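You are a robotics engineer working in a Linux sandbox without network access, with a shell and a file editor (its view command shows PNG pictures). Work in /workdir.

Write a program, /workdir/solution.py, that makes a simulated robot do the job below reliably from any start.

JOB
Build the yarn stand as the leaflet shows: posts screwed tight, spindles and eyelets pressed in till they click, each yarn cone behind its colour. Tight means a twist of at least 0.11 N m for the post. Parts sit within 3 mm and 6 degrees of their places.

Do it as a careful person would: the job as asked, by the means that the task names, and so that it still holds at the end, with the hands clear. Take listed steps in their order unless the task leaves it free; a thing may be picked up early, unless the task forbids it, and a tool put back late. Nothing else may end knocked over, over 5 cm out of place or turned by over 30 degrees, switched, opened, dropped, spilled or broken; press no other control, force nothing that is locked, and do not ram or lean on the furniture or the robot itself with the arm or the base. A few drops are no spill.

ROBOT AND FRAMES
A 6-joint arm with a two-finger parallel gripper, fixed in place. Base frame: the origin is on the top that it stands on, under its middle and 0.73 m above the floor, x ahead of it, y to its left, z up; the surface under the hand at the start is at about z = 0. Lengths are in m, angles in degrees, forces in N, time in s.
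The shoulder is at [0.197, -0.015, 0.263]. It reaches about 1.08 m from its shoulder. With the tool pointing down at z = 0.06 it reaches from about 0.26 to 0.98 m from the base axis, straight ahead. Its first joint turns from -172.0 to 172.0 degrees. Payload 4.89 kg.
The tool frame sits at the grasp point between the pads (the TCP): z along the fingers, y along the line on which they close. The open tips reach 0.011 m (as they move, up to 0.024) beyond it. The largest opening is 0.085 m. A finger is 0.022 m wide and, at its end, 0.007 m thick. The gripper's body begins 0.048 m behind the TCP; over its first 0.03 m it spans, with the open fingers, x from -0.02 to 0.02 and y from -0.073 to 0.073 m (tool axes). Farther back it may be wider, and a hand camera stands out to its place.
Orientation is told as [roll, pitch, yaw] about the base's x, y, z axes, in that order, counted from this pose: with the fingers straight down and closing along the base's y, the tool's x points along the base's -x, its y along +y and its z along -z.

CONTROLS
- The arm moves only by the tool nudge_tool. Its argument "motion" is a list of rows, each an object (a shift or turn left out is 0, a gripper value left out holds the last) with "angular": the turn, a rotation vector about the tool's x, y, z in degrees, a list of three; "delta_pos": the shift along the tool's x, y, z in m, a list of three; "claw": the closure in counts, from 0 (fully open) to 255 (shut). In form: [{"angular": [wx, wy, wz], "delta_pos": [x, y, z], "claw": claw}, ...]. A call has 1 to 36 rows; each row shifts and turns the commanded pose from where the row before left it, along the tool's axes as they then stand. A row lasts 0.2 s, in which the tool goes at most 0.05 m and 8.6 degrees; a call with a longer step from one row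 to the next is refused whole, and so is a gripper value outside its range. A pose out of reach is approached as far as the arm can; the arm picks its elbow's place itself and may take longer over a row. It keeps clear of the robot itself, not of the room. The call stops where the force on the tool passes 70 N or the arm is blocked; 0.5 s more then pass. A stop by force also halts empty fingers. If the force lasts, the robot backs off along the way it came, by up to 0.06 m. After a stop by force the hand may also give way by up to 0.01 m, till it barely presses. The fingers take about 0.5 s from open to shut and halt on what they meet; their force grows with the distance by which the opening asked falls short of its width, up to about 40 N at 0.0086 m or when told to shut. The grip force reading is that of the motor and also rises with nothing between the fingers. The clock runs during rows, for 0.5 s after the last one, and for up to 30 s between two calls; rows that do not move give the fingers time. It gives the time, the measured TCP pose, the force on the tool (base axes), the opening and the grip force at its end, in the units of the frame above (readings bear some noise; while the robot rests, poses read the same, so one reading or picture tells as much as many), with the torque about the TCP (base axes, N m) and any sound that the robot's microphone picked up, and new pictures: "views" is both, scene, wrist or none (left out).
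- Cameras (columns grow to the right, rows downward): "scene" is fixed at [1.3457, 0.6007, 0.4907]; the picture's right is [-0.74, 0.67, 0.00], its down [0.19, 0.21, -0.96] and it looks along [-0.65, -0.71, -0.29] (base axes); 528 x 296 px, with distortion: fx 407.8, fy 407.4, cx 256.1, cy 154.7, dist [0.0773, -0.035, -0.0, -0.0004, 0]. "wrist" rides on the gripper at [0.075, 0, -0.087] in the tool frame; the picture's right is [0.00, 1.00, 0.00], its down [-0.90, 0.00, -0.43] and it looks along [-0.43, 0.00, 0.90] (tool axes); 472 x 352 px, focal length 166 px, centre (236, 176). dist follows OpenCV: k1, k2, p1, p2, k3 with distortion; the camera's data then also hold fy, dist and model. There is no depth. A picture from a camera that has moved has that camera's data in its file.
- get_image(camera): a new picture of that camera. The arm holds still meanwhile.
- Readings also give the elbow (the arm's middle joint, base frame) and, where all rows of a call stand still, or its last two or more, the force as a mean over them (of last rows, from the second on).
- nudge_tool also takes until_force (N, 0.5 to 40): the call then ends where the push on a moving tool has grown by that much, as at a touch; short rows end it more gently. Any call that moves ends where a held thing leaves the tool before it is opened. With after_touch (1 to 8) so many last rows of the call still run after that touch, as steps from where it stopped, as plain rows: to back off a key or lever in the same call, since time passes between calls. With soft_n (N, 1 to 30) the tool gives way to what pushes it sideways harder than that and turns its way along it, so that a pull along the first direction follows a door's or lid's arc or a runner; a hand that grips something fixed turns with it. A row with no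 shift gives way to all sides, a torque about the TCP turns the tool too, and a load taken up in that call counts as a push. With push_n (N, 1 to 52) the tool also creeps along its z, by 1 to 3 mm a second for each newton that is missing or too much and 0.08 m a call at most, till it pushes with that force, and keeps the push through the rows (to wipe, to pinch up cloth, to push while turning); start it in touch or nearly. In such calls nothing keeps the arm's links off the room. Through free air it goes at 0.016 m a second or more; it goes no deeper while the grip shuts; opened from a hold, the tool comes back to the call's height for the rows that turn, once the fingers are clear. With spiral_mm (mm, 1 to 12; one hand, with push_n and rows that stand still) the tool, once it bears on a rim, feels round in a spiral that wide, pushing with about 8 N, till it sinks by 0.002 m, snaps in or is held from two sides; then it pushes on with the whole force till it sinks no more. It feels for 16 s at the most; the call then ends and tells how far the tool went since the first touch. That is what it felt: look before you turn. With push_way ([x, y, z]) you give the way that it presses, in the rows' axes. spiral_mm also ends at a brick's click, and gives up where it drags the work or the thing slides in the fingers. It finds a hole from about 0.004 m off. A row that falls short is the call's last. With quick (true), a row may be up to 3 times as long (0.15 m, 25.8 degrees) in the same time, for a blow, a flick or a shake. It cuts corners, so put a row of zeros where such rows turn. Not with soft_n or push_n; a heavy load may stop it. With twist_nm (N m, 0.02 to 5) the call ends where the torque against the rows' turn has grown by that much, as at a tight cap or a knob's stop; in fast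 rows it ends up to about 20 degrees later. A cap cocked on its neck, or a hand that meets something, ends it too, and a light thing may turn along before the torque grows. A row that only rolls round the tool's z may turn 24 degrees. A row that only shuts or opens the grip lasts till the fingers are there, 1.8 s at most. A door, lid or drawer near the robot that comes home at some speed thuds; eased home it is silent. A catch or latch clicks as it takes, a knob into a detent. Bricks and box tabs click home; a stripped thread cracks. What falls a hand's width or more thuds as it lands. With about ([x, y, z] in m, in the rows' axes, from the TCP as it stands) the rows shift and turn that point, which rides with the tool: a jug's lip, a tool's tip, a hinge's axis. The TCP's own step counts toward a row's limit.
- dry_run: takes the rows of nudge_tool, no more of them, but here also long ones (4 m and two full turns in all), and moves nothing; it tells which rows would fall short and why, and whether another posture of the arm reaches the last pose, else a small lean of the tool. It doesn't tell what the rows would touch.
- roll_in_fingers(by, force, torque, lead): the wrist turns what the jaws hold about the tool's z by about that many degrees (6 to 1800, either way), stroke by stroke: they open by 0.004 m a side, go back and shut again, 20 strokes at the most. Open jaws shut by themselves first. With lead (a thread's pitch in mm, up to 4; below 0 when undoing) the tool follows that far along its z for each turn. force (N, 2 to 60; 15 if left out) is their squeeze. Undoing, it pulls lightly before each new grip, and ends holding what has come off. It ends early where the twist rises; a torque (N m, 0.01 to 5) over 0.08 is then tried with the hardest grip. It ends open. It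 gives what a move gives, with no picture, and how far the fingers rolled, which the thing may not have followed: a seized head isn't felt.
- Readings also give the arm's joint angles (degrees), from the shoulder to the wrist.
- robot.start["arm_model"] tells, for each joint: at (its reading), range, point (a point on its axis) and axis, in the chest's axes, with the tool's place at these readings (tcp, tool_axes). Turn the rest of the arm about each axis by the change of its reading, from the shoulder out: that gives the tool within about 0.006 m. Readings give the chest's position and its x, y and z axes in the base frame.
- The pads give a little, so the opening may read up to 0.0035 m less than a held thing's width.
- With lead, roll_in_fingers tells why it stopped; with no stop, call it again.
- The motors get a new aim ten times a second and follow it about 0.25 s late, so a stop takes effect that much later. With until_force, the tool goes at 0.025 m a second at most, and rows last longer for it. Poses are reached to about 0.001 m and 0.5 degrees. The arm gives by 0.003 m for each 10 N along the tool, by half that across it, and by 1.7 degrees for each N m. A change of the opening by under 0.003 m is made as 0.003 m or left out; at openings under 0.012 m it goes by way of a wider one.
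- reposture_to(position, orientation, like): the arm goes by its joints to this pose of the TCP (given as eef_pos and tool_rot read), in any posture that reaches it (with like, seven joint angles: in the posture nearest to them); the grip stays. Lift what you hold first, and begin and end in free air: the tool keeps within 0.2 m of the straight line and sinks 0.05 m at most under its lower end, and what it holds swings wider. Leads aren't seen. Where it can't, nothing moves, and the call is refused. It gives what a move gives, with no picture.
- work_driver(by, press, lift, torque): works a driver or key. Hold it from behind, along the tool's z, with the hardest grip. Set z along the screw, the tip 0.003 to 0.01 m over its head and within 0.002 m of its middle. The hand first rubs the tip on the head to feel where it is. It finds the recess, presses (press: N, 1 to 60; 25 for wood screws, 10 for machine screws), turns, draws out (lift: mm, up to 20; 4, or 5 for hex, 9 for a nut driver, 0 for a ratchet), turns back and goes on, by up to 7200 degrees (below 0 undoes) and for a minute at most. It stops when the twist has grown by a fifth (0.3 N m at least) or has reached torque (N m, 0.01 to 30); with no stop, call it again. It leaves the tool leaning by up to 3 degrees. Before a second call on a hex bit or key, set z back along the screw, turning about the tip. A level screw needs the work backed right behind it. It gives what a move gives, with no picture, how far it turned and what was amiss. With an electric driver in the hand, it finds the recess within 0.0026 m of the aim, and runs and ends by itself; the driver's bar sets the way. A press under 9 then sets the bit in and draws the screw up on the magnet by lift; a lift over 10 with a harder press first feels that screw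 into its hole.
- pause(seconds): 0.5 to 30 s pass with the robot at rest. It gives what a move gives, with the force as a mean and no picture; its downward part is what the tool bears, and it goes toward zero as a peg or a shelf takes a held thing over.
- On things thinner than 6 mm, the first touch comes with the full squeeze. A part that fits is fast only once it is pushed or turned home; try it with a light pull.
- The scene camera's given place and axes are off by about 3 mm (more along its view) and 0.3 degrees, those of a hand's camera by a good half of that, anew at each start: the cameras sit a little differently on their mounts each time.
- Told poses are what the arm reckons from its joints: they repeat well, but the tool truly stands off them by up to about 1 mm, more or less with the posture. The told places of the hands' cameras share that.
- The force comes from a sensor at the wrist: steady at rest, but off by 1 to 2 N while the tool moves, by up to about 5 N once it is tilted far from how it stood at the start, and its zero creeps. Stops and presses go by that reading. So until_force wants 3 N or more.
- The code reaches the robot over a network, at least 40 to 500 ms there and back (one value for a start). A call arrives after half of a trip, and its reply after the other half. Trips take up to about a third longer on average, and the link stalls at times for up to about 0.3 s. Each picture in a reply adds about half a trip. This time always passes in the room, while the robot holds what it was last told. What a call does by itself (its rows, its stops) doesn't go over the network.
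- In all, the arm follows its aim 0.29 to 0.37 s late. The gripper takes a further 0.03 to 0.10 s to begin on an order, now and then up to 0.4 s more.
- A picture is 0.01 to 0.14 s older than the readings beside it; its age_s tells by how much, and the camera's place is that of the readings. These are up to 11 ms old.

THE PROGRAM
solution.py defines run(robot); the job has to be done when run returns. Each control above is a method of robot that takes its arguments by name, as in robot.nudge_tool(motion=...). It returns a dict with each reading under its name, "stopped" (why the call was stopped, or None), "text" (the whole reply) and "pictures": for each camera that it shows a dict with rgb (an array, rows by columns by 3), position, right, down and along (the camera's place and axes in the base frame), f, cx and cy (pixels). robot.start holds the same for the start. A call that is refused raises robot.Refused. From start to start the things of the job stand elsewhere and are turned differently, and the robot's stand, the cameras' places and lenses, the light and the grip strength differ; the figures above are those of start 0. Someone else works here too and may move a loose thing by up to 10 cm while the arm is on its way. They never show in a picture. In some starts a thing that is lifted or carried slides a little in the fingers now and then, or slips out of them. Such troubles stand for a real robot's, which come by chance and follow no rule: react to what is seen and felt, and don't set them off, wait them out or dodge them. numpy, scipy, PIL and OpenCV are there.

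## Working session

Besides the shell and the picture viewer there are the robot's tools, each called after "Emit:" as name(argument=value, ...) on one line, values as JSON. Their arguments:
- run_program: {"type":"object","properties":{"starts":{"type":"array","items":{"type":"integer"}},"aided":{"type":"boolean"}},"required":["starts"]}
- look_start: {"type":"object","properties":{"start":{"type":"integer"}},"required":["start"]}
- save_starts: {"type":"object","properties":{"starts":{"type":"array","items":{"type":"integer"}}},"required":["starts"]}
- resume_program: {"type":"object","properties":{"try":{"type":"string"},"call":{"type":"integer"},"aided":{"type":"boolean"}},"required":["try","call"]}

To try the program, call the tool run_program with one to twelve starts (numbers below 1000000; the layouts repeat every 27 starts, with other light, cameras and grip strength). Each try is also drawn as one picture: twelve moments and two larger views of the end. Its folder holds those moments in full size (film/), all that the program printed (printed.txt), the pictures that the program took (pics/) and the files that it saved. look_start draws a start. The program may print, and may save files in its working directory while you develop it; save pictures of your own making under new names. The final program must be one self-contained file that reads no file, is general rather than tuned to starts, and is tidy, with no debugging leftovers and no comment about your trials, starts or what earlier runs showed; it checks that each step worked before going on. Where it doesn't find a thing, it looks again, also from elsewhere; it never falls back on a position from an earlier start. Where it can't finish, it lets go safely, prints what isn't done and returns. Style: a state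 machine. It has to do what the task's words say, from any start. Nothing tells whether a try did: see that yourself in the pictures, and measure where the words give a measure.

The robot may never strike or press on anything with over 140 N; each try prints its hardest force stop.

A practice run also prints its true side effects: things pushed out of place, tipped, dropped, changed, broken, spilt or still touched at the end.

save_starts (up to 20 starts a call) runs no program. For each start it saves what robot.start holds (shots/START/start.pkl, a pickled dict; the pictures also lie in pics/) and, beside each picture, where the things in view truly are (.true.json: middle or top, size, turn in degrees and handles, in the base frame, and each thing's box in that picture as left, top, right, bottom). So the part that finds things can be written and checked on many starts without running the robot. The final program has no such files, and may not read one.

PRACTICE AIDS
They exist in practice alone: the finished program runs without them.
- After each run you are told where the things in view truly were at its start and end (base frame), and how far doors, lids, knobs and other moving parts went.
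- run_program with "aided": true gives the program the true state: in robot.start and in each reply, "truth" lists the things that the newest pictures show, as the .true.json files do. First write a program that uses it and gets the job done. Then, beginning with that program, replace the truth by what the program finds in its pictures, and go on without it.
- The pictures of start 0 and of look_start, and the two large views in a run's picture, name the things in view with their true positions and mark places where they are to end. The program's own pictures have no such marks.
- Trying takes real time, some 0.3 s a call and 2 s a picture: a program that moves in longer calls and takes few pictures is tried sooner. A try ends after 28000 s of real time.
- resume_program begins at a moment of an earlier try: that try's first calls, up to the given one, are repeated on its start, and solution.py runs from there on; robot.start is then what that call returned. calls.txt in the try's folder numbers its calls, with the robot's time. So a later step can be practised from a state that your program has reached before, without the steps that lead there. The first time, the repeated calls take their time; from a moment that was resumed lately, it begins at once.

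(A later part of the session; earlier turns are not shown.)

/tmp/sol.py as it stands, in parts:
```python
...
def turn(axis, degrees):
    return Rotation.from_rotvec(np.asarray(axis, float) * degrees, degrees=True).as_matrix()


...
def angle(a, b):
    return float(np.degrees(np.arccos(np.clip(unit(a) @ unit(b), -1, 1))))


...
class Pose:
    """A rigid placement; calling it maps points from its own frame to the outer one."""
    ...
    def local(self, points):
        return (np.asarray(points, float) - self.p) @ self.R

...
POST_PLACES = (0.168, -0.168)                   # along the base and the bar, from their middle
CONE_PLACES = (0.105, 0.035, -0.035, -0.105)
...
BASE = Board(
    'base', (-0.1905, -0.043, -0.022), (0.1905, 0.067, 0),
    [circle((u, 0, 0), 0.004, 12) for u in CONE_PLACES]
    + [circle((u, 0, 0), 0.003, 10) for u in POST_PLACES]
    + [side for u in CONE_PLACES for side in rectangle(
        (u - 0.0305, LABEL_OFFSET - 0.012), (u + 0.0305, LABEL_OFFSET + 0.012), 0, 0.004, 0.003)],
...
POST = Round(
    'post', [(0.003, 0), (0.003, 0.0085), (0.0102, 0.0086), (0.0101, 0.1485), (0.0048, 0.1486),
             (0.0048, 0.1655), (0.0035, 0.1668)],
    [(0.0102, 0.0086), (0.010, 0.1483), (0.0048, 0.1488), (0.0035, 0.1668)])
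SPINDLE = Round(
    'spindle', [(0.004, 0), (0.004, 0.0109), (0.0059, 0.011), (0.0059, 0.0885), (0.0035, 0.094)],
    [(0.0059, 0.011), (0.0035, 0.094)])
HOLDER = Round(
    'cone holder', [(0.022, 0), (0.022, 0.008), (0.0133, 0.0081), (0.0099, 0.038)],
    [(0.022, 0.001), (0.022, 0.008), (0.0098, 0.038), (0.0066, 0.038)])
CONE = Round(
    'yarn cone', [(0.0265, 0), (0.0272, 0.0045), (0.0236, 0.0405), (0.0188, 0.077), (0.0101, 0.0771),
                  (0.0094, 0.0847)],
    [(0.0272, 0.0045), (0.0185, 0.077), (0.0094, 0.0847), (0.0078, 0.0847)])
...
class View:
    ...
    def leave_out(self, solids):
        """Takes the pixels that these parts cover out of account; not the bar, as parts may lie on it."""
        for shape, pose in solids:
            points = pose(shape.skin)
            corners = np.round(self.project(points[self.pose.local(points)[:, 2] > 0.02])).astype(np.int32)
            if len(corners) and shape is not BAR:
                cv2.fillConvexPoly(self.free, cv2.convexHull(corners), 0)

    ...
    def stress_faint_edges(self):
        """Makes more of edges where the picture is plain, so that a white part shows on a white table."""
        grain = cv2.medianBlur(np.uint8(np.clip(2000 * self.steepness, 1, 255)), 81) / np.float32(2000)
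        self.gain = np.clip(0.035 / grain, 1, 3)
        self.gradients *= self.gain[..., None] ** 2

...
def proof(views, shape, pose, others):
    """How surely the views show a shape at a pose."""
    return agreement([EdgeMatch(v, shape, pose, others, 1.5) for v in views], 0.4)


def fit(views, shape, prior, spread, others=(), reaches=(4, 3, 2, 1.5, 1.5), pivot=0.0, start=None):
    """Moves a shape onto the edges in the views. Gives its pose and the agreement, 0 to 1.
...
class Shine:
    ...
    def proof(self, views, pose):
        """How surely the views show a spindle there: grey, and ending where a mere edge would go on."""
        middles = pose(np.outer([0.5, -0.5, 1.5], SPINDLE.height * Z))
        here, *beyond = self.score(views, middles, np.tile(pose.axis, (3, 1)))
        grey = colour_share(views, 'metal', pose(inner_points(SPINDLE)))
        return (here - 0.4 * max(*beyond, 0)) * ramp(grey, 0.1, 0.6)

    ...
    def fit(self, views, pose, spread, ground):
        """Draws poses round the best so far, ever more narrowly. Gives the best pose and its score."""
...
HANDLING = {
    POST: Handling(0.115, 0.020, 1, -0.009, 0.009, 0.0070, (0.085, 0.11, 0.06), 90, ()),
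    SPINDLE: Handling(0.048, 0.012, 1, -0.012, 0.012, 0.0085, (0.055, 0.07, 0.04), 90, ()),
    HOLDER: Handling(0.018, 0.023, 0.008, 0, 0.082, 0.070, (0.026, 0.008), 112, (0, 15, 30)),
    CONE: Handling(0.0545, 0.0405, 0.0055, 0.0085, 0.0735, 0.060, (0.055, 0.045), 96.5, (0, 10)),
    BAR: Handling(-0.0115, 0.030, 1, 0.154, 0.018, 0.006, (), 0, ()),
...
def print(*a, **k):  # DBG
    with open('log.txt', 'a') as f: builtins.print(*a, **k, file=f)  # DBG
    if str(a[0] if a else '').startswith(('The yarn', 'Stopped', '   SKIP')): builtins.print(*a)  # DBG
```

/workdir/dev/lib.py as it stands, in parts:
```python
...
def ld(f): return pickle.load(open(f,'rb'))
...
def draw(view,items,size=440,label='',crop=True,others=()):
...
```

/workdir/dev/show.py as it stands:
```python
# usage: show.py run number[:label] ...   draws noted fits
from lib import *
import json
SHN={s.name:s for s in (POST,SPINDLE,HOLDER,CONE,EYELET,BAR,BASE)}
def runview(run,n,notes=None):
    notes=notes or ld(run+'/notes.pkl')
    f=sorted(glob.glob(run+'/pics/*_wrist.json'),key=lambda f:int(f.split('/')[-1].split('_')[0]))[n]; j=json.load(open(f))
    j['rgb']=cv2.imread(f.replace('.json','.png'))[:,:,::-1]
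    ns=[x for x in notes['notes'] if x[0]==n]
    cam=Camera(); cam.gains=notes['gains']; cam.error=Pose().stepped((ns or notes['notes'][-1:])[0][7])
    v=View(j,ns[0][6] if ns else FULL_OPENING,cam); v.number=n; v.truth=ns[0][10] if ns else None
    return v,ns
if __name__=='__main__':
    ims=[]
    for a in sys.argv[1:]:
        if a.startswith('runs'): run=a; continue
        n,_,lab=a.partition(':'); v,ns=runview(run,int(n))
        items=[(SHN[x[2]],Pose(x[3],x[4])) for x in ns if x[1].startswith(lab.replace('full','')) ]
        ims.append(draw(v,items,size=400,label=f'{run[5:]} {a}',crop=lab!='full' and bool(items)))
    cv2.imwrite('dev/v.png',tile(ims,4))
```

```bash
cd /workdir; sed -n '/ 857.3 CHECK/,$p' runs/033_start85/log.txt | grep -v -E "route|grasp value" | cut -c1-190 | head -40; python dev/show.py runs/033_start85 80:full 88:full 90:full 93:full 94:full 95:full 97:full 101:full 103:full 104:full 105:full 106:full
```

```text
 857.3 CHECK 
   #106 base base q 0.79 [-1.96  0.85 -0.   -0.    0.   -0.04]  
   #106 check yarn cone q 0.12 [-0.51 -0.34 -0.04  1.18 -0.56 -0.  ]  
   #107 base base q 0.82 [ 0.57 -0.35 -0.    0.   -0.    0.1 ]  
   #107 check yarn cone q 0.10 [-0.68 -0.44  1.64  0.56 -1.02  0.  ]  
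   #108 base base q 0.53 [-0.27  0.43 -0.    0.    0.   -0.06]  
   #108 check yarn cone q 0.11 [-1.02  0.1  -0.07  0.33 -1.11 -0.  ]  
   TROUBLE the yarn cone is not at its place
 867.0 RETRY 
 867.0 FIND white yarn cone at +105 mm from the middle of the base
   found yarn cone 0.24(0.535 -0.376) 0.23(0.535 -0.445)X 0.23(0.419 -0.336) 0.23(0.494 -0.336) 0.23(0.524 -0.224) 0.21(0.397 -0.212)
   leads 0.47(0.539 -0.622) 0.44(0.623 -0.553) 0.42(0.599 -0.499) 0.30(0.578 -0.568) 0.22(0.662 -0.607) 0.19(0.737 -0.631)
   examined 0.28 0.33 0.21 lean 97 [ 501.19 -611.01   26.54]
   #115 examine yarn cone q 0.33 [0. 0. 0. 0. 0. 0.]  
   #116 examine yarn cone q 0.33 [0. 0. 0. 0. 0. 0.]  
   #117 examine yarn cone q 0.33 [0. 0. 0. 0. 0. 0.]  
   examined 0.20 0.23 0.20 lean 85 [ 610.48 -534.74   61.48]
   #118 examine yarn cone q 0.23 [0. 0. 0. 0. 0. 0.]  
   #119 examine yarn cone q 0.23 [0. 0. 0. 0. 0. 0.]  
   #120 examine yarn cone q 0.23 [0. 0. 0. 0. 0. 0.]  
   examined 0.35 0.23 0.37 lean 114 [ 602.04 -480.13   64.27]
   #121 examine yarn cone q 0.37 [0. 0. 0. 0. 0. 0.]  
   #122 examine yarn cone q 0.37 [0. 0. 0. 0. 0. 0.]  
   #123 examine yarn cone q 0.37 [0. 0. 0. 0. 0. 0.]  
   examined 0.24 0.18 0.13 lean 121 [ 545.03 -593.29   54.79]
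   #124 examine yarn cone q 0.24 [0. 0. 0. 0. 0. 0.]  
   #125 examine yarn cone q 0.24 [0. 0. 0. 0. 0. 0.]  
   #126 examine yarn cone q 0.24 [0. 0. 0. 0. 0. 0.]  
   found yarn cone 0.33(0.415 -0.339) 0.32(0.462 -0.368)X 0.29(0.637 -0.481) 0.27(0.811 -0.533) 0.24(0.680 -0.526) 0.24(0.607 -0.605)
   leads 0.55(0.869 -0.547) 0.42(0.230 -0.367) 0.40(0.236 -0.418)
   examined 0.29 0.23 0.29 lean 64 [ 844.98 -562.57   58.11]
   #131 examine yarn cone q 0.29 [0. 0. 0. 0. 0. 0.]  
   #132 examine yarn cone q 0.29 [0. 0. 0. 0. 0. 0.]  
   #133 examine yarn cone q 0.29 [0. 0. 0. 0. 0. 0.]  
   examined 0.22 0.15 0.21 lean 76 [ 231.88 -374.93   33.63]
   #134 examine yarn cone q 0.22 [0. 0. 0. 0. 0. 0.]  
   #135 examine yarn cone q 0.22 [0. 0. 0. 0. 0. 0.]  
   #136 examine yarn cone q 0.22 [0. 0. 0. 0. 0. 0.]  
   examined 0.15 0.31 0.28 lean 95 [ 233.82 -414.58   24.8 ]
   #137 examine yarn cone q 0.31 [0. 0. 0. 0. 0. 0.]  
```

View /workdir/dev/v.png

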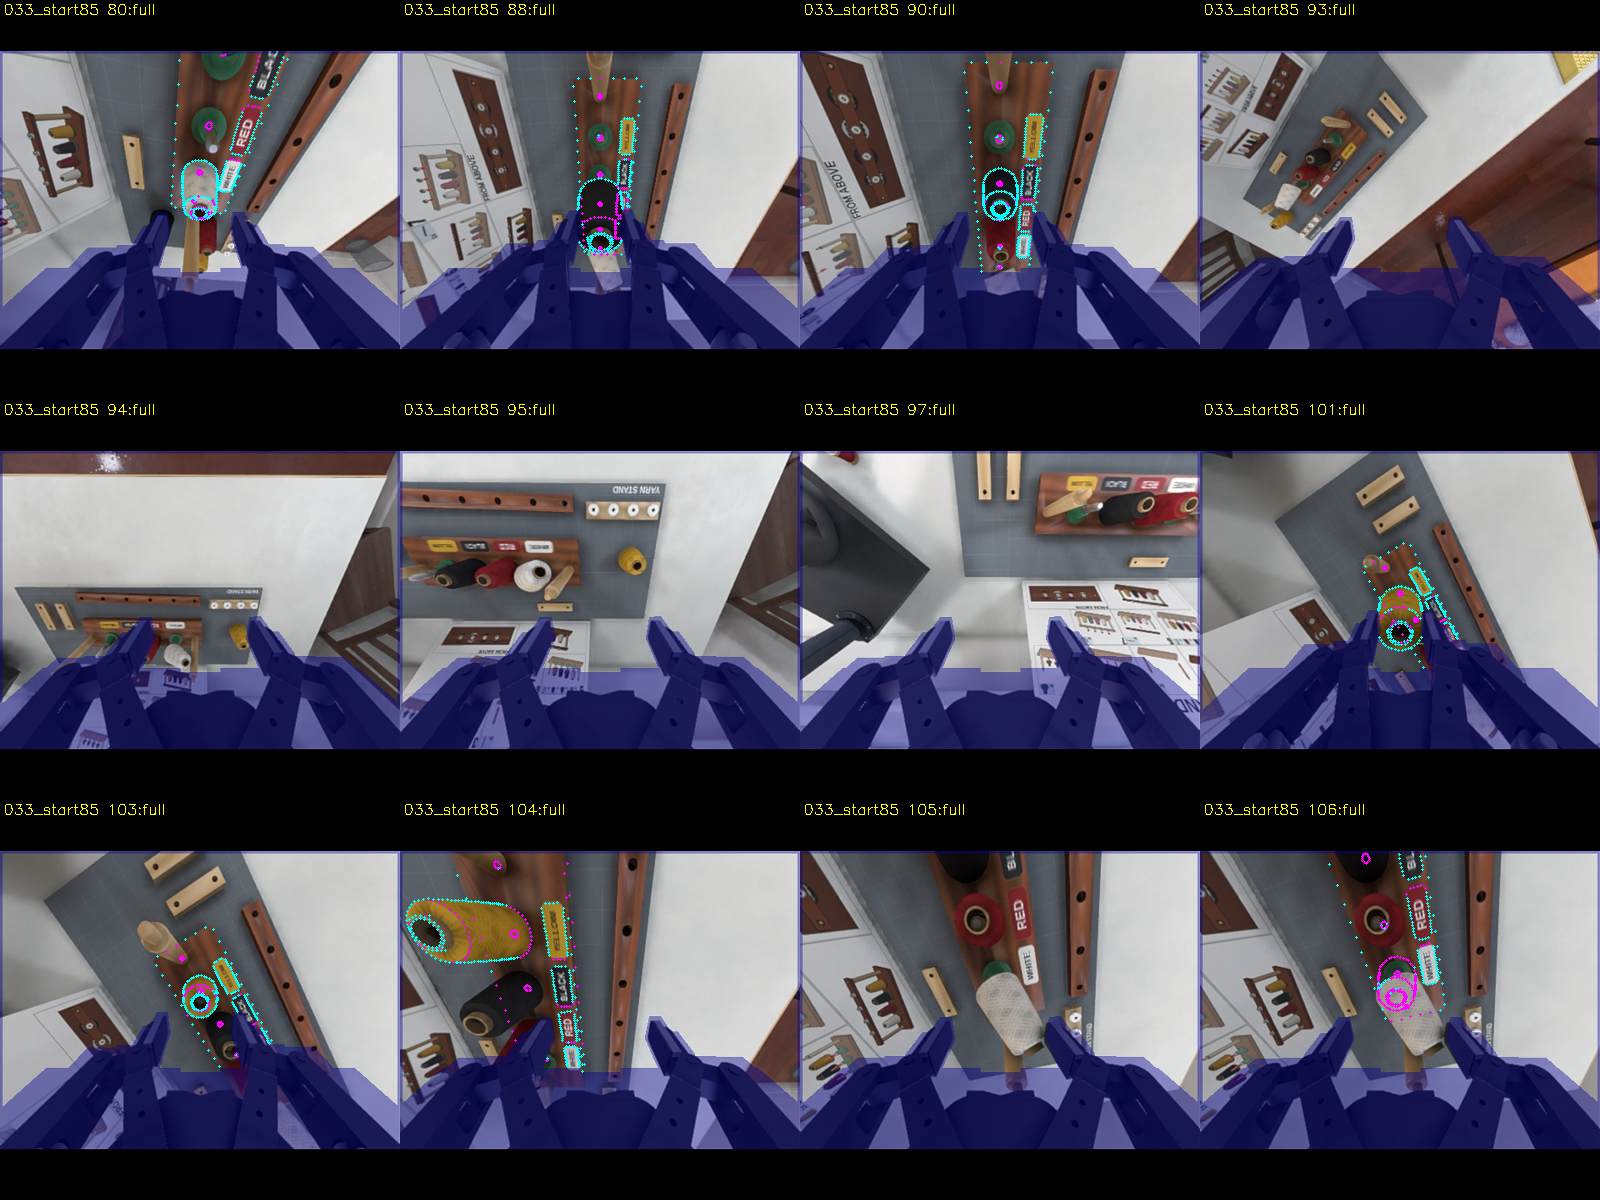

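```bash
cd /workdir; cat dev/src/d_strays.py; sed -n 1,260p dev/src/f_plan.py
```

```text
# ---------------------------------------------------------------- parts that have fallen

# The angles to the upright at which the axis of a part may come to rest.
RESTS = {POST: (90,), SPINDLE: (0, 90), HOLDER: (0, 22, 85, 112, 180), CONE: (0, 30, 72, 96.5),
         EYELET: (0, 30, 63, 90, 135, 180)}
MATERIAL = {POST: 'tan', SPINDLE: 'metal', HOLDER: 'green', EYELET: 'white'}


def inner_points(shape):
    """Points that lie well inside the outline of a round shape, seen from any side."""
    heights = np.linspace(0.2, 0.8, 6) * shape.height
    return np.array([circle(h * Z, 0.5 * shape.radius_at(h), 3)[0][i % 3] for i, h in enumerate(heights)])


def likeness(views, colour, points):
    """How far the points show that colour, and something that was not there before."""
    return ramp(colour_share(views, colour, points), 0.05, 0.55) * ramp(colour_share(views, 'new', points), 0.1, 0.7)


def find_leads(view, shape, colour, centre, half, ground):
    """Rough poses in which a round part may have come to rest, as one view shows them, with scores."""
    cell = 0.002 if shape.radius < 0.015 else 0.003
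    grid = level_grid(centre, half, cell)
    places = grid.reshape(-1, 3)
    places[:, 2] = ground_height(places, ground)
    core = circle(min(shape.radius, 0.015) * Z, 0.4 * shape.radius, 4)[0]
    likely = best_of(likeness([view], colour, places[:, None] + core), 20000)
    rim, tangents = circle(core[0, 2] * Z, 0.85 * shape.radius, 16)
    likely = likely[best_of(view.edge_strength(places[likely, None] + rim, tangents)[0].max(axis=1), 5000)]
    places, frames = places[likely], facing(view, places[likely])

    step = np.degrees(0.007 / np.hypot(shape.height / 2, shape.radius))
    rests = [resting(shape, turn(Z, heading) @ turn(Y, lean), np.zeros(3)) for lean in RESTS[shape]
             for heading in (np.arange(0, 360, step) if lean % 180 else [0])]
    scores = np.array([outline_score([view], shape, places, rest)
                       * likeness([view], colour, places[:, None] + rest(inner_points(shape)) @ frames)
                       for rest in rests])
    best, index = np.zeros(grid.shape[:2]), np.zeros(grid.shape[:2], int)
    best.flat[likely], index.flat[likely] = scores.max(axis=0), np.arange(len(likely))
    return [(Pose(places[index[i]], frames[index[i]].T) @ rests[np.argmax(scores[:, index[i]])], best[i])
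            for i in summits(best, 0.08, int(0.012 / cell), 6)]


def unrest(shape, pose, others, ground):
    """How far a part at that pose would hover, or reach into the ground other than with its pin."""
    gaps = nearest(pose(shape.skin), ground)
    sunk = -gaps[np.hypot(*shape.skin.T[:2]) > 0.0065].min(initial=0)
    return max(sunk, min(gaps.min(), nearest(pose(shape.skin), others).min()) + 0.001)


def fit_matt(views, shape, pose, others, ground):
    """Fits a part as the first view shows it, at any height and slant, and either way round."""
    middle = pose(shape.middle)
    ray = unit(views[0].pose.p - middle)
    side = unit(np.cross(pose.axis + 1e-3 * X, ray))

    def fitted(centre, R, reaches):
        found = fit(views, shape, Pose(centre - R @ shape.middle, R), (0.005, 0.005, 0.005, 10, 10, 0),
                    others, reaches, shape.height / 2)[0]
        return found, proof(views, shape, found, others) - 30 * max(unrest(shape, found, others, ground) - 0.003, 0)

    turns = [turn(side, a) for a in (0, 16, -16, 34, -34)] + [turn(np.cross(side, pose.axis), a) for a in (24, -24)]
    rises = (0, 0.010, 0.020, -0.009) + (0.04,) * (shape is CONE)
    best = max((fitted(middle + rise * ray / ray[2], R @ pose.R, (5, 3, 2)) for rise in rises for R in turns),
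               key=lambda f: f[1])[0]
    return max((fitted(best(shape.middle * slide), best.R @ turn(X, flip), (4, 3, 2, 1.5, 1.5))
                for flip in (0, 180) for slide in (1, 1.12, 0.88)), key=lambda f: f[1])


class Shine:
    """The look of a lying spindle. Its flanks mirror the ground, so its outline is faint;
    but the picture is streaked within the outline, and plain just outside it."""

    def __init__(self):
        heights = np.r_[np.arange(-5, 18), np.arange(18, 80, 3), np.arange(80, 100)] / 1000
        h, s = (a.ravel() for a in np.meshgrid(heights, np.arange(-11, 12) / 1000))
        off = SPINDLE.distance(np.stack([s, 0 * s, h], axis=1)) - 0.0008
        h, s, off = h[off < 0.004], s[off < 0.004], off[off < 0.004]
        ends, outside = (h < 0.0008) | (h > 0.0932), ramp(off, 0.001, 0.002)
        inside = ramp(off, 0.0012, 0.0002) * (1 + (off > -0.0012)) * ~ends
        faces = (h == 0.011) * (np.abs(s) < 0.0061) + np.isin(h, (0, 0.094)) * (np.abs(s) < 0.0036)
        self.lengthwise = (inside - outside) * np.where((h > 0.0175) & (h < 0.0795), 2, 1)
        self.crosswise = 6 * faces - 0.5 * outside * ends
        self.along, self.aside = h[:, None] - SPINDLE.height / 2, s[:, None]

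    def score(self, views, middles, axes):
        """How well the views show a spindle with each of these middles and axes."""
        total, count, worth = 0, 0, np.maximum(self.lengthwise, 0)
        for view in views:
            sides = unit(np.cross(axes, view.pose.p - middles))
            points = middles[:, None] + self.along * axes[:, None] + self.aside * sides[:, None]
            across, along, seen = view.slopes(points, axes[:, None])
            total += (seen * ramp(across - 0.7 * along, 0.01, 0.08)) @ self.lengthwise
            total += (seen * ramp(along, 0.02, 0.16)) @ self.crosswise
            count += (0.3 + 0.7 * seen) @ worth
        return total / count - 0.1

    def proof(self, views, pose):
        """How surely the views show a spindle there: grey, and ending where a mere edge would go on."""
        middles = pose(np.outer([0.5, -0.5, 1.5], SPINDLE.height * Z))
        here, *beyond = self.score(views, middles, np.tile(pose.axis, (3, 1)))
        grey = colour_share(views, 'metal', pose(inner_points(SPINDLE)))
        return (here - 0.4 * max(*beyond, 0)) * ramp(grey, 0.1, 0.6)

    @staticmethod
    def hovering(middles, axes, ground):
        """By how much the two halves of the spindle would miss resting on the ground."""
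        h = np.linspace(0, SPINDLE.height, 16)
        points = middles[:, None] + (h[:, None] - SPINDLE.height / 2) * axes[:, None]
        gaps = points[..., 2] - SPINDLE.radius_at(h) - ground_height(points, ground)
        return np.abs(np.minimum(gaps.reshape(-1, 2, 8).min(axis=2), 0.006)).sum(axis=1)

    def fit(self, views, pose, spread, ground):
        """Draws poses round the best so far, ever more narrowly. Gives the best pose and its score."""
        draw = np.random.default_rng(0).multivariate_normal
        ends, scatter = pose([(0, 0, 0), SPINDLE.height * Z]).ravel(), np.diag(np.tile(spread, 2) ** 2)
        for _ in range(12):
            tries = np.vstack([ends, draw(ends, scatter, 120)])
            middles, axes = (tries[:, :3] + tries[:, 3:]) / 2, unit(tries[:, 3:] - tries[:, :3])
            scores = self.score(views, middles, axes) - 10 * self.hovering(middles, axes, ground)
            order = np.argsort(-scores)
            steps = tries[order[:12]] - ends
            ends, scatter = ends + steps.mean(axis=0), 0.35 * scatter + 0.65 * steps.T @ steps / len(steps)
        best = order[0]
        return Pose(middles[best] - axes[best] * SPINDLE.height / 2, swing(Z, axes[best])), scores[best]


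SHINE = Shine()


def fit_fallen(views, shape, pose, others, ground):
    """Fits a part from a lead in the first view. Gives its pose, and how surely it is there."""
    if shape is not SPINDLE or not has_fallen(pose):
        return fit_matt(views, shape, pose, others, ground)
    middle = pose(shape.middle)
    ray = unit(views[0].pose.p - middle)
    starts = [Pose(middle + rise * ray / ray[2], turn(unit(np.cross(pose.axis, Z)), tilt) @ pose.R)
              @ Pose(-shape.middle) for rise, tilt in ((0, 0), (0.012, 0), (0.03, 40), (0.03, -40))]
    best = max((SHINE.fit(views, start, (0.005, 0.005, 0.007), ground) for start in starts), key=lambda f: f[1])[0]
    best = max((SHINE.fit(views, best @ end, (0.002, 0.002, 0.002), ground)
                for end in (Pose(), Pose(shape.height * Z, turn(X, 180)))), key=lambda f: f[1])[0]
    return best, SHINE.proof(views, best)


def refit_fallen(views, shape, pose, others, ground):
    """Refines the pose of a fallen part. Also tells how surely the last view shows it there."""
    if shape is SPINDLE:
        pose = SHINE.fit(views, pose, (0.001, 0.001, 0.001), ground)[0]
        return pose, SHINE.proof(views[-1:], pose)
    pose = fit(views, shape, pose, (0.002, 0.002, 0.002, 3, 3, 0), others, (2, 1.5, 1.5), shape.height / 2)[0]
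    return pose, proof(views[-1:], shape, pose, others)


def find_leaning_bar(views, centre, others):
    """Poses in which the bar may lie on or against other things, each with its agreement."""
    for view in views:
        view.colours['wood'] = view.colours['wood'] * view.colours['new']
    ends = np.outer([-1, 1], BAR.high[0] * X)
    rises = lattice((-0.025, -0.025, 0), (0.125, 0.125, 0), 0.011)[::2, :2, None]
    along = np.linspace(-0.18, 0.18, 25)[:, None] + np.arange(-0.08, 0.081, 0.008)[:, None, None]
    lines = []
    for view in views:
        for lead in find_boards([view], BAR, BASE_TOP, centre, 0.6)[:1]:
            rays = view.pose.p - lead(ends)
            a, b = (lead(ends) + rises * rays / rays[:, 2:]).transpose(1, 0, 2)[..., None, None, :]
            points = ((a + b) / 2 + along * unit(b - a)).reshape(-1, 25, 3)
            shares = colour_share(views, 'wood', points)
            lines.append((shares.max(), points[np.argmax(shares)]))
    found = []
    for _, points in sorted(lines, key=lambda line: -line[0])[:3]:
        way = unit(points[-1] - points[0])
        side = unit(np.cross(Z, way))
        for roll in range(-80, 81, 20):
            pose = Pose(points[12], np.array([way, side, np.cross(way, side)]).T @ turn(X, roll)) @ Pose(-BAR.middle)
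            found.append(fit(views, BAR, pose, (0.015, 0.005, 0.008, 10, 3, 2), others, (6, 4, 3, 2, 1.5), -0.007))
    return found


# ---------------------------------------------------------------- keeping clear

TRAVEL_FLOOR = 0.125        # nothing that travels hangs lower, so it clears all but the posts
ROOMY = 0.04                # more room than this is no better
FREE = 0.032                # room enough to travel at speed
CLOSEST = 0.003             # less room than this is too little

# The robot's own plate, mast and column.
ROBOT = [(Box(low, high), Pose()) for low, high in (
    ((-0.14, -0.21, 0.06), (0.148, 0.135, 0.10)), ((-0.12, -0.20, 0.1), (-0.06, -0.14, 1.3)),
    ((-0.005, -0.065, 0.1), (0.125, 0.065, 0.33)))]
# The rest is told in the kit's frame: on the table, under the middle of the base as it is laid out.
WALL, WINDOW = Box((-2, -1, -1), (2, -0.348, 2)), Box((-2, -1, 0.21), (2, -0.308, 2))
LEAFLET, LEAFLET_PLACE = Box((-0.218, -0.15, 0), (0.208, 0, 0.305)), Pose((0, -0.160, 0), turn(X, 29.5))
TABLE, MAT = Box((-2, -2, -1), (2, 2, 0)), Box((-0.37, -0.152, -1), (0.37, 0.166, MAT_TOP))
TABLE_FRONT = 0.41
RACKS = [Box((u - 0.013, 0.022, -1), (u + 0.013, 0.121, RACK_TOP)) for u in (-0.245, -0.305)] + [
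    Box((0.067, -0.121, -1), (0.163, -0.095, RACK_TOP)), Box((0.209, 0.102, -1), (0.362, 0.132, 0.019))]
OPEN_FINGERS = np.concatenate([lattice(*box, 0.03) for box in finger_boxes(FULL_OPENING)])


@dataclass
class Obstacles:
    points: np.ndarray      # all over the parts
    room: list              # shapes and poses of the wall, the window and the leaflet
    ground: list            # shapes and poses of what parts rest on
    barred: list            # tool poses at which the arm has met something


class Load:
    """What moves with the tool: the hand at some opening, and a part at its place in the hand."""

    def __init__(self, opening, shape=None, grip=None):
        fingers = finger_boxes(opening)
        self.lows, self.highs = np.array(fingers + BODY_BOXES).transpose(1, 0, 2)
        self.tips = np.concatenate([lattice(*box) for box in fingers[:4]])
        self.bulk = np.concatenate([lattice(*box, 0.025) for box in fingers[4:] + BODY_BOXES])
        self.shape, self.grip = shape, grip
        self.front = self.tips if shape is None else np.concatenate([self.tips, grip(shape.skin)])

    def lowest(self, tool):
        return min(tool(self.front)[:, 2].min(), tool(self.bulk)[:, 2].min())

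    def clearance(self, tool, obstacles):
        """The least room round the arm, the hand and the part; the fingertips may be at the ground."""
        balls, radii = link_balls(tool)
        bulk = np.concatenate([balls[:FROM_ELBOW], tool(self.bulk)])
        sizes = np.r_[radii[:FROM_ELBOW], np.zeros(len(self.bulk))]
        local = tool.local(obstacles.points)
        near = local[(np.abs(local[:, 0] - 0.02) < 0.12) & (np.abs(local[:, 1]) < 0.115) & (local[:, 2] < 0.065)]
        low = balls[:, 2] - radii < obstacles.points[:, 2].max() + ROOMY
        gaps = [ROOMY,
                box_distance(near[:, None], self.lows, self.highs).min(initial=ROOMY),
                (cdist(obstacles.points, balls[low]) - radii[low]).min(initial=ROOMY),
                (nearest(bulk, ROBOT + obstacles.room + obstacles.ground[:2]) - sizes).min(),
                nearest(tool(self.front), ROBOT + obstacles.room).min(),
                (nearest(balls, obstacles.room + obstacles.ground[:1]) - radii)[FROM_ELBOW:].min()]
        # The arm swerves if its fingers come too near to it as they open, so they always need that room.
        fingers = tool(OPEN_FINGERS)
        from_fingers = cdist(fingers, balls).min(axis=0) - radii
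        gaps += [3 * (from_fingers[FROM_FOREARM:].min() - 0.010), 3 * (from_fingers[FROM_ELBOW:].min() - 0.026),
                 3 * (nearest(fingers, ROBOT).min() - 0.009)]
        if self.shape is not None:
            part = tool @ self.grip
            gaps += [self.shape.distance(part.local(obstacles.points)).min(initial=ROOMY),
                     (self.shape.distance(part.local(balls)) - radii)[FROM_WRIST:].min()]
        return min(gaps + [distance_between(pose, tool) - 0.015 for pose in obstacles.barred])


SIDESTEPS = [(i, j, k) for i in (-1, 0, 1) for j in (-1, 0, 1) for k in (0, 1) if i or j or k]


def way_out(tool, load, obstacles, step=0.02):
    """The shortest and roomiest steps from a pose to a place where the load may travel freely."""
    @lru_cache(maxsize=None)
    def room_at(node):
        pose = tool.shifted(step * np.array(node))
        return load.clearance(pose, obstacles) if overreach(pose) <= overreach(tool) else -1

    least, lowest = min(room_at((0, 0, 0)) - 0.002, 0.012), load.lowest(tool)
    queue, done = [(0, 0, [(0, 0, 0)])], set()
    while queue and len(done) < 400:
        _, cost, way = heapq.heappop(queue)
        here = way[-1]
        if room_at(here) > FREE and lowest + step * here[2] > TRAVEL_FLOOR:
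            return [tool.shifted(step * np.array(node)) for node in way]
        if here in done:
            continue
        done.add(here)
        for sidestep in SIDESTEPS:
            node = tuple(a + b for a, b in zip(here, sidestep))
            if node not in done and room_at(node) > least:
                lack = max(FREE - room_at(node), 0)
                further = cost + step * np.linalg.norm(sidestep) + 20 * lack ** 2 + 0.3 * lack
                left = max(TRAVEL_FLOOR - lowest - step * node[2], 0) + lack
                heapq.heappush(queue, (further + 1.5 * left, further, way + [node]))
    return [tool]


def way_across(a, b, load, obstacles):
    """Waypoints from one free pose to another, over or round whatever is in between."""
    def tightest(waypoints):
        poses = [pose for p, q in zip(waypoints, waypoints[1:]) for pose in between(p, q, 0.015, 6)]
        return min(((load.clearance(pose, obstacles), pose) for pose in poses), key=lambda t: t[0])

    options = []
    for height in (0, 0.17, 0.215, 0.26, 0.31):
        left, right = (within_reach(p.shifted(max(height - load.lowest(p), 0) * Z)) for p in (a, b))
        way = [a, left, right, b]
        room, pose = tightest(way)
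        if room < FREE - 0.005 and height > 0.2:
            way.insert(2, way_out(pose, load, obstacles)[-1])
            room = tightest(way)[0]
        options.append((room, way))
        if room > FREE - 0.005:
            break
    return max(options, key=lambda option: option[0])


def plan_route(start, goal, load, obstacles):
    """Poses, one for each row, from the start to the goal; None if there is no safe way."""
    at_start, at_goal = load.clearance(start, obstacles), load.clearance(goal, obstacles)
    if at_goal < -0.003:
        print('   goal in collision %.3f' % at_goal)  # DBG
        return None
    least = min(at_start - 0.002, at_goal - 0.002, 0.012)
    if distance_between(start, goal) < 0.045:
        direct = between(start, goal, 0.02)
        if min(load.clearance(pose, obstacles) for pose in direct) > least:
            return direct
    out, into = way_out(start, load, obstacles), way_out(goal, load, obstacles)[::-1]
    room, waypoints = way_across(out[-1], into[0], load, obstacles)
    route = straightened(out)[1:]
    for a, b in zip(waypoints, waypoints[1:]):
        if distance_between(a, b) > 0.001:
            route += route[-1:] + between(a, b)
    print('   route %d+%d rows of %d, room %.3f ends %.3f' % (len(out), len(into), len(route), room, least))  # DBG
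    return route + straightened(into) if room > least else None


def straightened(steps):
    """The same way in fewer rows: two like steps become one, though not near its ends."""
    kept, skipped = steps[:1], True
    for before, here, after in zip(steps, steps[1:], steps[2:-1]):
        skipped = not skipped and np.allclose(before.p + after.p, 2 * here.p) and \
            np.linalg.norm(after.p - before.p) < 0.045
        kept += [] if skipped else [here]
    return kept + steps[max(len(steps) - 2, 1):]


# ---------------------------------------------------------------- how each part is handled

@dataclass(frozen=True)
class Handling:
    tips: float         # height of the fingertips in the part's own frame when it is taken standing
    width: float        # the opening when it is held so
    squeeze: float      # how much less than its width is asked for
    seat: float         # height of its origin over the base's top when it is built in
    entry: float        # height over the seat at which it would land on the rim
    inside: float       # height over the seat below which it has surely entered
    pinches: tuple      # heights in its own frame at which it may be taken when it has fallen
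    lying: float        # the angle of its axis to the upright when it lies on its side
    standing: tuple     # the angles from which it comes to stand when it is let go


HANDLING = {
    POST: Handling(0.115, 0.020, 1, -0.009, 0.009, 0.0070, (0.085, 0.11, 0.06), 90, ()),
    SPINDLE: Handling(0.048, 0.012, 1, -0.012, 0.012, 0.0085, (0.055, 0.07, 0.04), 90, ()),
    HOLDER: Handling(0.018, 0.023, 0.008, 0, 0.082, 0.070, (0.026, 0.008), 112, (0, 15, 30)),
    CONE: Handling(0.0545, 0.0405, 0.0055, 0.0085, 0.0735, 0.060, (0.055, 0.045), 96.5, (0, 10)),
    BAR: Handling(-0.0115, 0.030, 1, 0.154, 0.018, 0.006, (), 0, ()),
    EYELET: Handling(0.0106, 0.022, 1, 0.1452, 0.0088, 0.0066, (0.016, 0.013), 90, (0, 6)),
}
BAR_HOLDS = [(along, higher) for along in (0, 0.02, -0.02, 0.05, -0.05) for higher in (0, 0.003)]
HOPELESS = -0.05            # the merit of a pose that is not worth trying
STEEPEST = 64               # the tool's greatest lean


@dataclass
class Grasp:
    part: Pose          # the part, its y along the line on which the fingers close
    tool: Pose          # in the part's frame
    width: float        # the opening when it is held
    opening: float      # on the way in
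    value: float = 0.0

    @property
    def pose(self):
        return self.part @ self.tool

    @property
    def can_stand(self):
        """Tells whether the part can be brought upright in this grasp."""
        return angle(self.tool.axis, -Z) < STEEPEST

    @property
    def pinch(self):
        """The height in the part's frame about which it would swing in the fingers."""
        return self.tool((0, 0, tip_reach(self.width) - 0.008))[2]


def spins(shape):
    """The turns about its own axis that leave a part as it was."""
    return [Pose(R=turn(Z, a)) for a in range(0, 360, 180 if shape is BAR else 10)]


def room_for(tool, load, obstacles):
    """The least room round a tool pose and along its way back."""
    room = load.clearance(tool, obstacles)
    if room > 0:
        room = min(room, *(load.clearance(tool.shifted(d), obstacles) for d in (0.02 * Z, -0.06 * tool.axis)))
    return room


def merit(tool, load, obstacles, roll):
    """How good a tool pose is, mainly as the room that it has."""
    if not (reachable(tool) and reachable(tool.shifted(0.02 * Z)) and angle(tool.axis, -Z) < STEEPEST):
        return -1.0
    room, (_, last, span) = room_for(tool, load, obstacles), posture(tool)
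    return (min(room, 0.02) + 0.1 * room + 10 * min(room - CLOSEST, 0)
            - 0.2 * max(span - 0.785, 0) - 1.5e-5 * abs(last - roll))


def backed_off(tool, opening, shape, part, gap):
    """The tool drawn back along its axis till the fingertips are that far from a part."""
    points = tool.local(part(shape.skin))
    depth = points[np.abs(points[:, 0]) < 0.03 + gap, 2].min(initial=tip_reach(opening))
    return tool.shifted(-(tip_reach(opening) + gap - depth) * tool.axis)


def standing_holds(shape):
    """Costs, tool poses in the part's frame and widths of the ways to hold a part that stands."""
    how = HANDLING[shape]
    for tilt in [0] + [size * sign for size in (7, 14, 18, 21, 22, 24, 28, 35) for sign in (1, -1)]:
        R = turn(Y, tilt) @ DOWN
        for along, higher in BAR_HOLDS if shape is BAR else BAR_HOLDS[:1]:
            touch = np.array([0, 0, tip_reach(how.width)])
            tips = np.array([along, 0, how.tips + higher])
            if shape in (BAR, EYELET):
                # So low a part is taken near the lower corner of the pads.
                touch[0] = np.clip(-tilt / 2500, -0.007, 0.007)
                tips[2] += (0.011 - abs(touch[0])) * abs(R[2, 0])
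            yield 0.0003 * abs(tilt) + 0.06 * abs(along) + higher, Pose(tips - R @ touch, R), how.width


def fallen_holds(shape):
    """The same for a part that has fallen. The less the tool is tilted to it, the sooner it stands."""
    pad = lattice((-0.011, 0, -0.06), (0.011, 0, 0), 0.001)
    for rank, pinch in enumerate(HANDLING[shape].pinches):
        for tilt in np.outer(np.arange(38, min(HANDLING[shape].lying + STEEPEST - 2, 160), 8), (1, -1)).ravel():
            R = turn(Y, tilt) @ DOWN
            tips = Pose(pinch * Z + 0.008 * R[:, 2], R)
            x, _, h = tips(pad).T
            radii = shape.radius_at(h) * (h > 0) * (h < shape.height)
            widest = np.argmax(radii ** 2 - x ** 2)
            if abs(x[widest]) < 0.002 and (abs(tilt) > 80 or h.min() > 0.002):
                width = 2 * radii[widest]
                cost = 0.0001 * (abs(tilt) - 38) + 0.016 * (abs(tilt) > STEEPEST) + 0.001 * rank
```

```bash
cd /workdir; sed -n 260,490p dev/src/f_plan.py; grep -n -E "^ *[0-9]+" runs/033_start85/calls.txt | awk '$0 ~ /8[45][0-9]\.[0-9]/' | head -30 | cut -c1-150; head -5 runs/033_start85/calls.txt
```

```text
                cost = 0.0001 * (abs(tilt) - 38) + 0.016 * (abs(tilt) > STEEPEST) + 0.001 * rank
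                yield cost, tips @ Pose(-tip_reach(width) * Z), width


def plan_grasp(thing, obstacles, roll):
    """The best way to take a part; None if there is none."""
    holds = (fallen_holds if has_fallen(thing.pose) else standing_holds)(thing.shape)
    poses = [(0, thing.pose @ spin) for spin in spins(thing.shape)]
    if has_fallen(thing.pose) and angle(thing.pose.axis, Z) < 150:
        level = unit(np.cross(thing.pose.axis, Z))
        level = Pose(thing.pose.p, np.array([np.cross(level, thing.pose.axis), level, thing.pose.axis]).T)
        poses = [(abs(slant), level @ Pose(R=turn(Z, half + slant)))
                 for half in (0, 180) for slant in (0, 14, -14, 28, -28)]
    options = sorted(((cost + 0.009 - spare, tool, width, width + 2 * spare + 0.002)
                      for cost, tool, width in holds for spare in (0.009, 0.0045, 0.0025)), key=lambda o: o[0])
    grasps = []
    for cost, tool, width, opening in options:
        if sum(g.value > 0.018 - cost for g in grasps) >= 2:
            break
        load, shut = Load(opening), Load(width)
        for slant, pose in poses:
            grasp = Grasp(pose, tool, width, opening)
            tips = np.concatenate([grasp.pose(load.tips), grasp.pose(shut.tips)])
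            gaps = np.minimum(nearest(tips, obstacles.ground), tips[:, 2] - ground_height(tips, obstacles.ground))
            sunk = max(0.0014 - gaps.min(), 0)
            grasp.tool = tool.shifted(sunk * pose.R[2])
            eye, middle = grasp.pose(CAMERA_MOUNT.p), pose(grasp.pinch * Z[None])
            deep = middle[0, 2] - tips[:, 2].min() - sunk * (1 + abs(pose.axis[2]))
            seen = not any(shape.blocks(place.local(middle), place.local(eye))[0]
                           for shape, place in ROBOT + obstacles.room)
            if deep > 0.0035 and seen and (sunk < 0.002 or not slant):
                grasp.value = merit(grasp.pose, load, obstacles, roll) - cost - 0.0004 * slant
                grasps.append(grasp)
    return max((g for g in grasps if g.value > HOPELESS), key=lambda g: g.value, default=None)


def shoving_ways(thing, obstacles):
    """Level shifts along which a part could slide into the open, each with its worth, the best first."""
    skin, kit = thing.pose(thing.shape.skin), obstacles.ground[0][1]

    def room(shift):
        return min(thing.shape.distance(thing.pose.local(obstacles.points - shift)).min(),
                   nearest(skin + shift, ROBOT + obstacles.room).min(), ROOMY)

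    ways, along = [], unit(thing.pose.R[:, 0] * [1, 1, 0]) if thing.shape is BAR else X
    for heading, length in product(range(0, 360, 90 if thing.shape is BAR else 15), (0.025, 0.04, 0.07)):
        shift = turn(Z, heading) @ (length * along)
        steps = np.outer([0.25, 0.5, 0.75, 1], shift)
        climb = (ground_height(skin + steps[:, None], obstacles.ground) - skin[:, 2]).max()
        if climb < 0.004 and min(map(room, steps)) > min(room(0) - 0.002, 0.003):
            end = thing.middle + shift
            ways.append((room(shift) - 0.3 * max(np.linalg.norm((end - SHOULDER)[:2]) - 0.75, 0)
                         - 0.2 * MAT.distance(kit.local(end) * [1, 1, 0]), shift))
    return sorted(ways, key=lambda way: -way[0])


def shoves_by(shift, thing, obstacles, roll):
    """Merits, poses of the shut fingers beside a part, and their strokes, that push it by that shift."""
    skin, load = thing.pose(thing.shape.skin), Load(0)
    with_part = replace(obstacles, points=np.concatenate([obstacles.points, skin]))
    outward = np.degrees(np.arctan2(*(thing.middle - SHOULDER)[1::-1]))
    leans = [(0, 0), (0, 40), (0, 55)] + [(heading, 25) for heading in range(0, 360, 60)]
    axes = [turn(Z, outward + heading) @ turn(Y, -lean) @ -Z for heading, lean in leans]
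    lowest = skin[:, 2].max() - 0.009 if thing.shape is BAR and has_fallen(thing.pose) else 0
    way, heading = unit(shift), np.degrees(np.arctan2(shift[1], shift[0]))
    side = np.cross(Z, way)
    for aside in (0, 0.07, -0.07, 0.14, -0.14, 0.178, -0.178) if thing.shape is BAR else (0,):
        start = thing.middle + aside * side
        lane = skin[np.abs((skin - start) @ side) < 0.016]
        if not len(lane):
            continue
        start += way * (((lane - start) @ way).min() - 0.016)
        trodden = start + np.outer([0, 0.6, 1.2], shift)[:, None] + circle(0, 0.014, 8)[0]
        start[2] = max(ground_height(trodden, obstacles.ground).max() + 0.003, lane[:, 2].min(), lowest)
        overhang = lane[:, 2].max() - start[2]
        for axis, yaw in product(axes, range(0, 360, 90)) if overhang > 0.004 else ():
            # Fingers that lean back over the part start farther off.
            run_up = 0.6 * overhang * max(axis @ way / axis[2], 0)
            stroke = shift + (0.006 + 0.6 * run_up) * way
            tips = start - run_up * way + 0.011 * np.hypot(*axis[:2]) * Z
            tool = pointing(tips - tip_reach(0) * axis, heading + yaw, axis)
            value = merit(tool, load, with_part, roll)
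            if value > -0.01:
                value = min(value, *(merit(tool.shifted(t * stroke), load, obstacles, roll) for t in (0.5, 1)))
            if value > -0.01:
                yield value - 0.05 * abs(aside) - 0.02 * (1 + axis[2]), tool, stroke


def plan_shove(thing, obstacles, roll, look_ahead=True):
    """The worth, tool pose and stroke of the best shove of a part into the open; or None.

    The bar may need two: one along the side of the base, and one that swings its end out.
    """
    options = []
    for worth, shift in shoving_ways(thing, obstacles):
        shove = max(shoves_by(shift, thing, obstacles, roll), key=lambda shove: shove[0], default=None)
        if shove:
            then = look_ahead and thing.shape is BAR and plan_shove(
                replace(thing, pose=thing.pose.shifted(shift)), obstacles, roll, False)
            options.append((max(worth + shove[0], then[0] - 0.008 if then else -1), *shove[1:]))
        if len(options) > 5:
            break
    return max(options, key=lambda option: option[0], default=None)


def plan_placing(seat, shape, grip, opening, obstacles, roll):
    """The turn of a held part about its seat's axis that leaves the hand most room, or None."""
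    load, entry = Load(opening), HANDLING[shape].entry

    def value(spin):
        tool = seat @ spin @ grip.inverse()
        above = tool.shifted((entry + 0.02) * Z)
        return (merit(tool, load, obstacles, roll) - (not reachable(above))
                + min(load.clearance(above, obstacles) - 0.02, 0))

    best = max(spins(shape), key=value)
    print('   placing value %.4f' % value(best))  # DBG
    return best if value(best) > HOPELESS else None


def plan_touching(point, opening, obstacles, roll):
    """The best tool pose with the fingertips on a point."""
    load, tips = Load(opening), Pose(-tip_reach(opening) * Z)
    options = [Pose(point, turn(Z, yaw) @ DOWN) @ tips for yaw in range(0, 360, 10)]
    return max(options, key=lambda tool: merit(tool, load, obstacles, roll))


def free_spots(near, obstacles):
    """Level places in the middle of the kit's space with room round them, the best first."""
    kit = obstacles.ground[0][1]
    spots = kit(lattice((-0.36, -0.13, 0), (0.36, 0.26, 0), 0.015)[::2])
    spots[:, 2] = ground_height(spots, obstacles.ground)
    level = np.all([np.abs(ground_height(spots + side, obstacles.ground) - spots[:, 2]) < 0.001
                    for side in circle(0, 0.034, 8)[0]], axis=0) & (spots[:, 2] < MAT_TOP + 0.001)
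    room = np.minimum(cdist(spots[:, :2], obstacles.points[:, :2]).min(axis=1),
                      nearest(spots + 0.08 * Z, ROBOT + obstacles.room) - 0.04)
    reach = np.linalg.norm((spots - SHOULDER)[:, :2], axis=1)
    worth = (np.minimum(room, 0.11) - 0.1 * np.linalg.norm((spots - near)[:, :2], axis=1)
             - 0.3 * np.maximum(np.abs(reach - 0.55) - 0.12, 0))
    chosen = []
    for i in np.argsort(-worth):
        if level[i] and room[i] > 0.045 and all(np.linalg.norm(spots[i] - spot) > 0.1 for spot in chosen):
            chosen.append(spots[i])
    return chosen


def plan_setting_down(thing, grip, opening, obstacles, roll):
    """A pose on a free spot in which a held part comes to stand, or else to lie handily; or None."""
    shape, how = thing.shape, HANDLING[thing.shape]
    load, holding = Load(opening), Load(how.width)
    spots = free_spots(thing.pose.p, obstacles)
    spots = [s for s in spots if s[2] > MAT_TOP / 2][:2] + [s for s in spots if s[2] < MAT_TOP / 2][:2]
    pale = shape is EYELET or thing.colour == 'white'       # hard to see on the bare table
    anew = Pose(shape.middle, turn(Y, -54) @ DOWN)
    options = []
    for spot, heading, size, sign in product(spots, range(0, 360, 20), how.standing + (how.lying,), (1, -1)):
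        pose = resting(shape, turn(Z, heading) @ turn(Y, sign * size), spot)
        gap = max(spot[2] + 0.0008 - holding.lowest(pose @ grip.inverse()), 0)
        pose = pose.shifted(gap * Z)
        tool = pose @ grip.inverse()
        worth = merit(tool, load, obstacles, roll) if gap < 0.009 else HOPELESS
        if size == how.lying and worth > HOPELESS:
            next_tool = pose @ Pose(R=turn(Z, 90 - 90 * sign)) @ anew
            worth = min(worth, max(merit(next_tool @ Pose(R=turn(Z, a)), load, obstacles, roll) for a in (0, 180)))
        worth -= 0.0003 * size + 0.0001 * angle(tool.axis, -Z) + 2 * gap
        options.append((worth - 0.025 * (pale and spot[2] < MAT_TOP / 2), pose))
    worth, pose = max(options, key=lambda option: option[0], default=(HOPELESS, None))
    print('   set down worth %.4f' % worth)  # DBG
    return pose if worth > HOPELESS else None


def turning_over():
    """Tool poses, in the frame of the lying bar, that turn it over on the spot, holding it by one end.

    The first lot raise it till it hangs. The second lay it down on its other face: with its foot on the
    table it then pivots between the fingers. The foot always trails the hand, so it never digs in.
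    """
    end, overshoot, length = 0.163, 0.12, 0.348
    pivot = Pose((0.005, 0, 0.006 - tip_reach(HANDLING[BAR].width)))

    def tool(along, height, tilt):
        return Pose((along, 0, height - BAR.height), turn(Y, tilt) @ DOWN) @ pivot

    raising = [tool(end + overshoot * np.sin(a) ** 2, length * np.sin(a) + 0.01 * np.cos(a) + 0.002 * (a > 0),
                    40 - np.degrees(a)) for a in np.radians(np.arange(0, 91, 5))]
    laying = [tool(end + overshoot - (2 * end + overshoot) * np.sin(a), length * np.cos(a),
                   min(np.degrees(a) - 50, 0)) for a in np.radians(np.arange(4, 85, 4))]
    return raising, laying


RAISING, LAYING = turning_over()


def on_table(bar):
    """The nearest pose in which the bar lies flat on the bare table."""
    return Pose((*bar.p[:2], BAR.height), swing(bar.axis, Z) @ bar.R)


def plan_laying_out(grip, opening, obstacles, roll):
    """Where on the bare table the held bar has room to be turned over; or None.

    Gives its pose as it is held, and the same with its x towards the end by which it is to be raised.
    """
    kit, load, options = obstacles.ground[0][1], Load(opening), []
    lane = lattice((-0.2, -0.025, 0), (0.305, 0.025, 0), 0.025)
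    path = [RAISING[0].shifted(0.04 * (X + Z))] + RAISING[::3] + LAYING[2::3]
    for u, v, heading in product(np.arange(-0.3, 0.31, 0.05), np.arange(0.2, 0.36, 0.03), range(0, 360, 9)):
        pose = kit @ Pose((u, v, BAR.height), turn(Z, heading))
        swept = pose(lane)
        if kit.local(swept)[:, 1].max() > TABLE_FRONT or ground_height(swept, obstacles.ground).max() > 0.002:
            continue
        _, rolls, spans = np.array([posture(pose @ tool) for tool in path]).T
        spare = min(LONGEST_SPAN - spans.max(), spans.min() - SHORTEST_SPAN, 0.002 * (ROLL_LIMIT - abs(rolls).max()))
        if spare > 0 and abs(np.diff(rolls)).max() < 90:
            room = min(cdist(swept, obstacles.points).min(), nearest(swept, ROBOT).min(),
                       *(load.clearance(pose @ tool, obstacles) for tool in path))
            worth = room + 0.2 * min(spare, 0.1)
            options += [(worth + merit(held @ grip.inverse(), load, obstacles, roll), held, pose)
                        for held in (pose @ spin for spin in spins(BAR)) if room > 0.01]
    worth, *poses = max(options, key=lambda option: option[0], default=(HOPELESS,))
    print('   lay out worth %.4f of %d' % (worth, len(options)))  # DBG
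    return poses if worth > HOPELESS else None
536:536 841.9 s nudge_tool
537:537 844.7 s nudge_tool
538:538 846.4 s nudge_tool
539:539 847.6 s nudge_tool
540:540 849.2 s nudge_tool
541:541 849.5 s get_image
542:542 849.9 s dry_run
543:543 853.3 s nudge_tool
544:544 853.5 s get_image
545:545 854.1 s dry_run
546:546 857.3 s nudge_tool
547:547 857.5 s get_image
548:548 857.7 s get_image
549:549 858.8 s dry_run
918:918 1854.5 s dry_run
919:919 1859.3 s nudge_tool
920:920 1859.4 s get_image
921:921 1859.8 s dry_run
1 0.1 s dry_run
2 3.3 s nudge_tool
3 3.5 s get_image
4 5.0 s dry_run
5 9.4 s nudge_tool
```

```bash
cd /workdir; cat > dev/t_a1.py <<'E'
from show import *
run='runs/033_start85'; notes=ld(run+'/notes.pkl'); N=notes['notes']
base=[Pose(x[3],x[4]) for x in N if x[1]=='base' and x[0]==104][0]
B=[(POST,u) for u in POST_PLACES]+[(s,u) for s in (SPINDLE,HOLDER) for u in CONE_PLACES]+[(CONE,u) for u in CONE_PLACES[1:]]
parts=[(s,base@Pose((u,0,HANDLING[s].seat))) for s,u in B]
screens=parts+[(BASE,base)]
def fit_askew(views, tip, others):
    found=[]
    for heading,lean,depth in product(range(0,360,45),(18,36),(0.015,0.035,0.055)):
        start=Pose(tip,turn(Z,heading)@turn(Y,lean))@Pose((0.006,0,-depth))
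        pose=fit(views,CONE,start,(0.005,0.005,0.008,10,10,0),others,(6,4,3,2,1.5),CONE.height/2)[0]
        found.append((pose,proof(views,CONE,pose,others)))
    return found
ims=[]
tip=(base@Pose((0.105,0,HANDLING[SPINDLE].seat)))(SPINDLE.height*Z)
for ns in ((106,107,108),(118,119,120),(121,122,123),(124,125,126)):
    views=[runview(run,n,notes)[0] for n in ns]
    for v in views: v.stress_faint_edges(); v.leave_out(parts)
    t=time.time(); f=sorted(fit_askew(views,tip,screens),key=lambda f:-f[1])
    print(ns,'%.1fs'%(time.time()-t),' '.join('%.2f'%q for p,q in f[:12]), f[0][0](CONE.middle), angle(f[0][0].axis,Z), f[0][0].local(tip))
    ims+=[draw(v,[(CONE,f[0][0])],size=400,others=screens) for v in views]
cv2.imwrite('dev/v.png',tile(ims,3))
E
python dev/t_a1.py
```

```text
(106, 107, 108) 6.9s 0.29 0.25 0.23 0.22 0.21 0.21 0.20 0.19 0.18 0.18 0.18 0.18 [ 0.6312 -0.5131  0.1291] 31.743809328152135 [-0.0089  0.0005  0.0163]
(118, 119, 120) 4.1s 0.36 0.34 0.27 0.26 0.26 0.26 0.25 0.22 0.22 0.21 0.19 0.19 [ 0.6315 -0.5129  0.1283] 33.95001936221966 [-0.0086  0.0008  0.0165]
(121, 122, 123) 5.4s 0.31 0.26 0.26 0.25 0.25 0.23 0.23 0.20 0.20 0.20 0.19 0.19 [ 0.6173 -0.5125  0.1189] 19.62424795768602 [-0.0044 -0.0002  0.033 ]
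(124, 125, 126) 4.5s 0.29 0.28 0.27 0.27 0.26 0.26 0.25 0.25 0.25 0.24 0.23 0.22 [ 0.6248 -0.5127  0.1359] 16.665692890070098 [-0.0073 -0.0002  0.0148]
```

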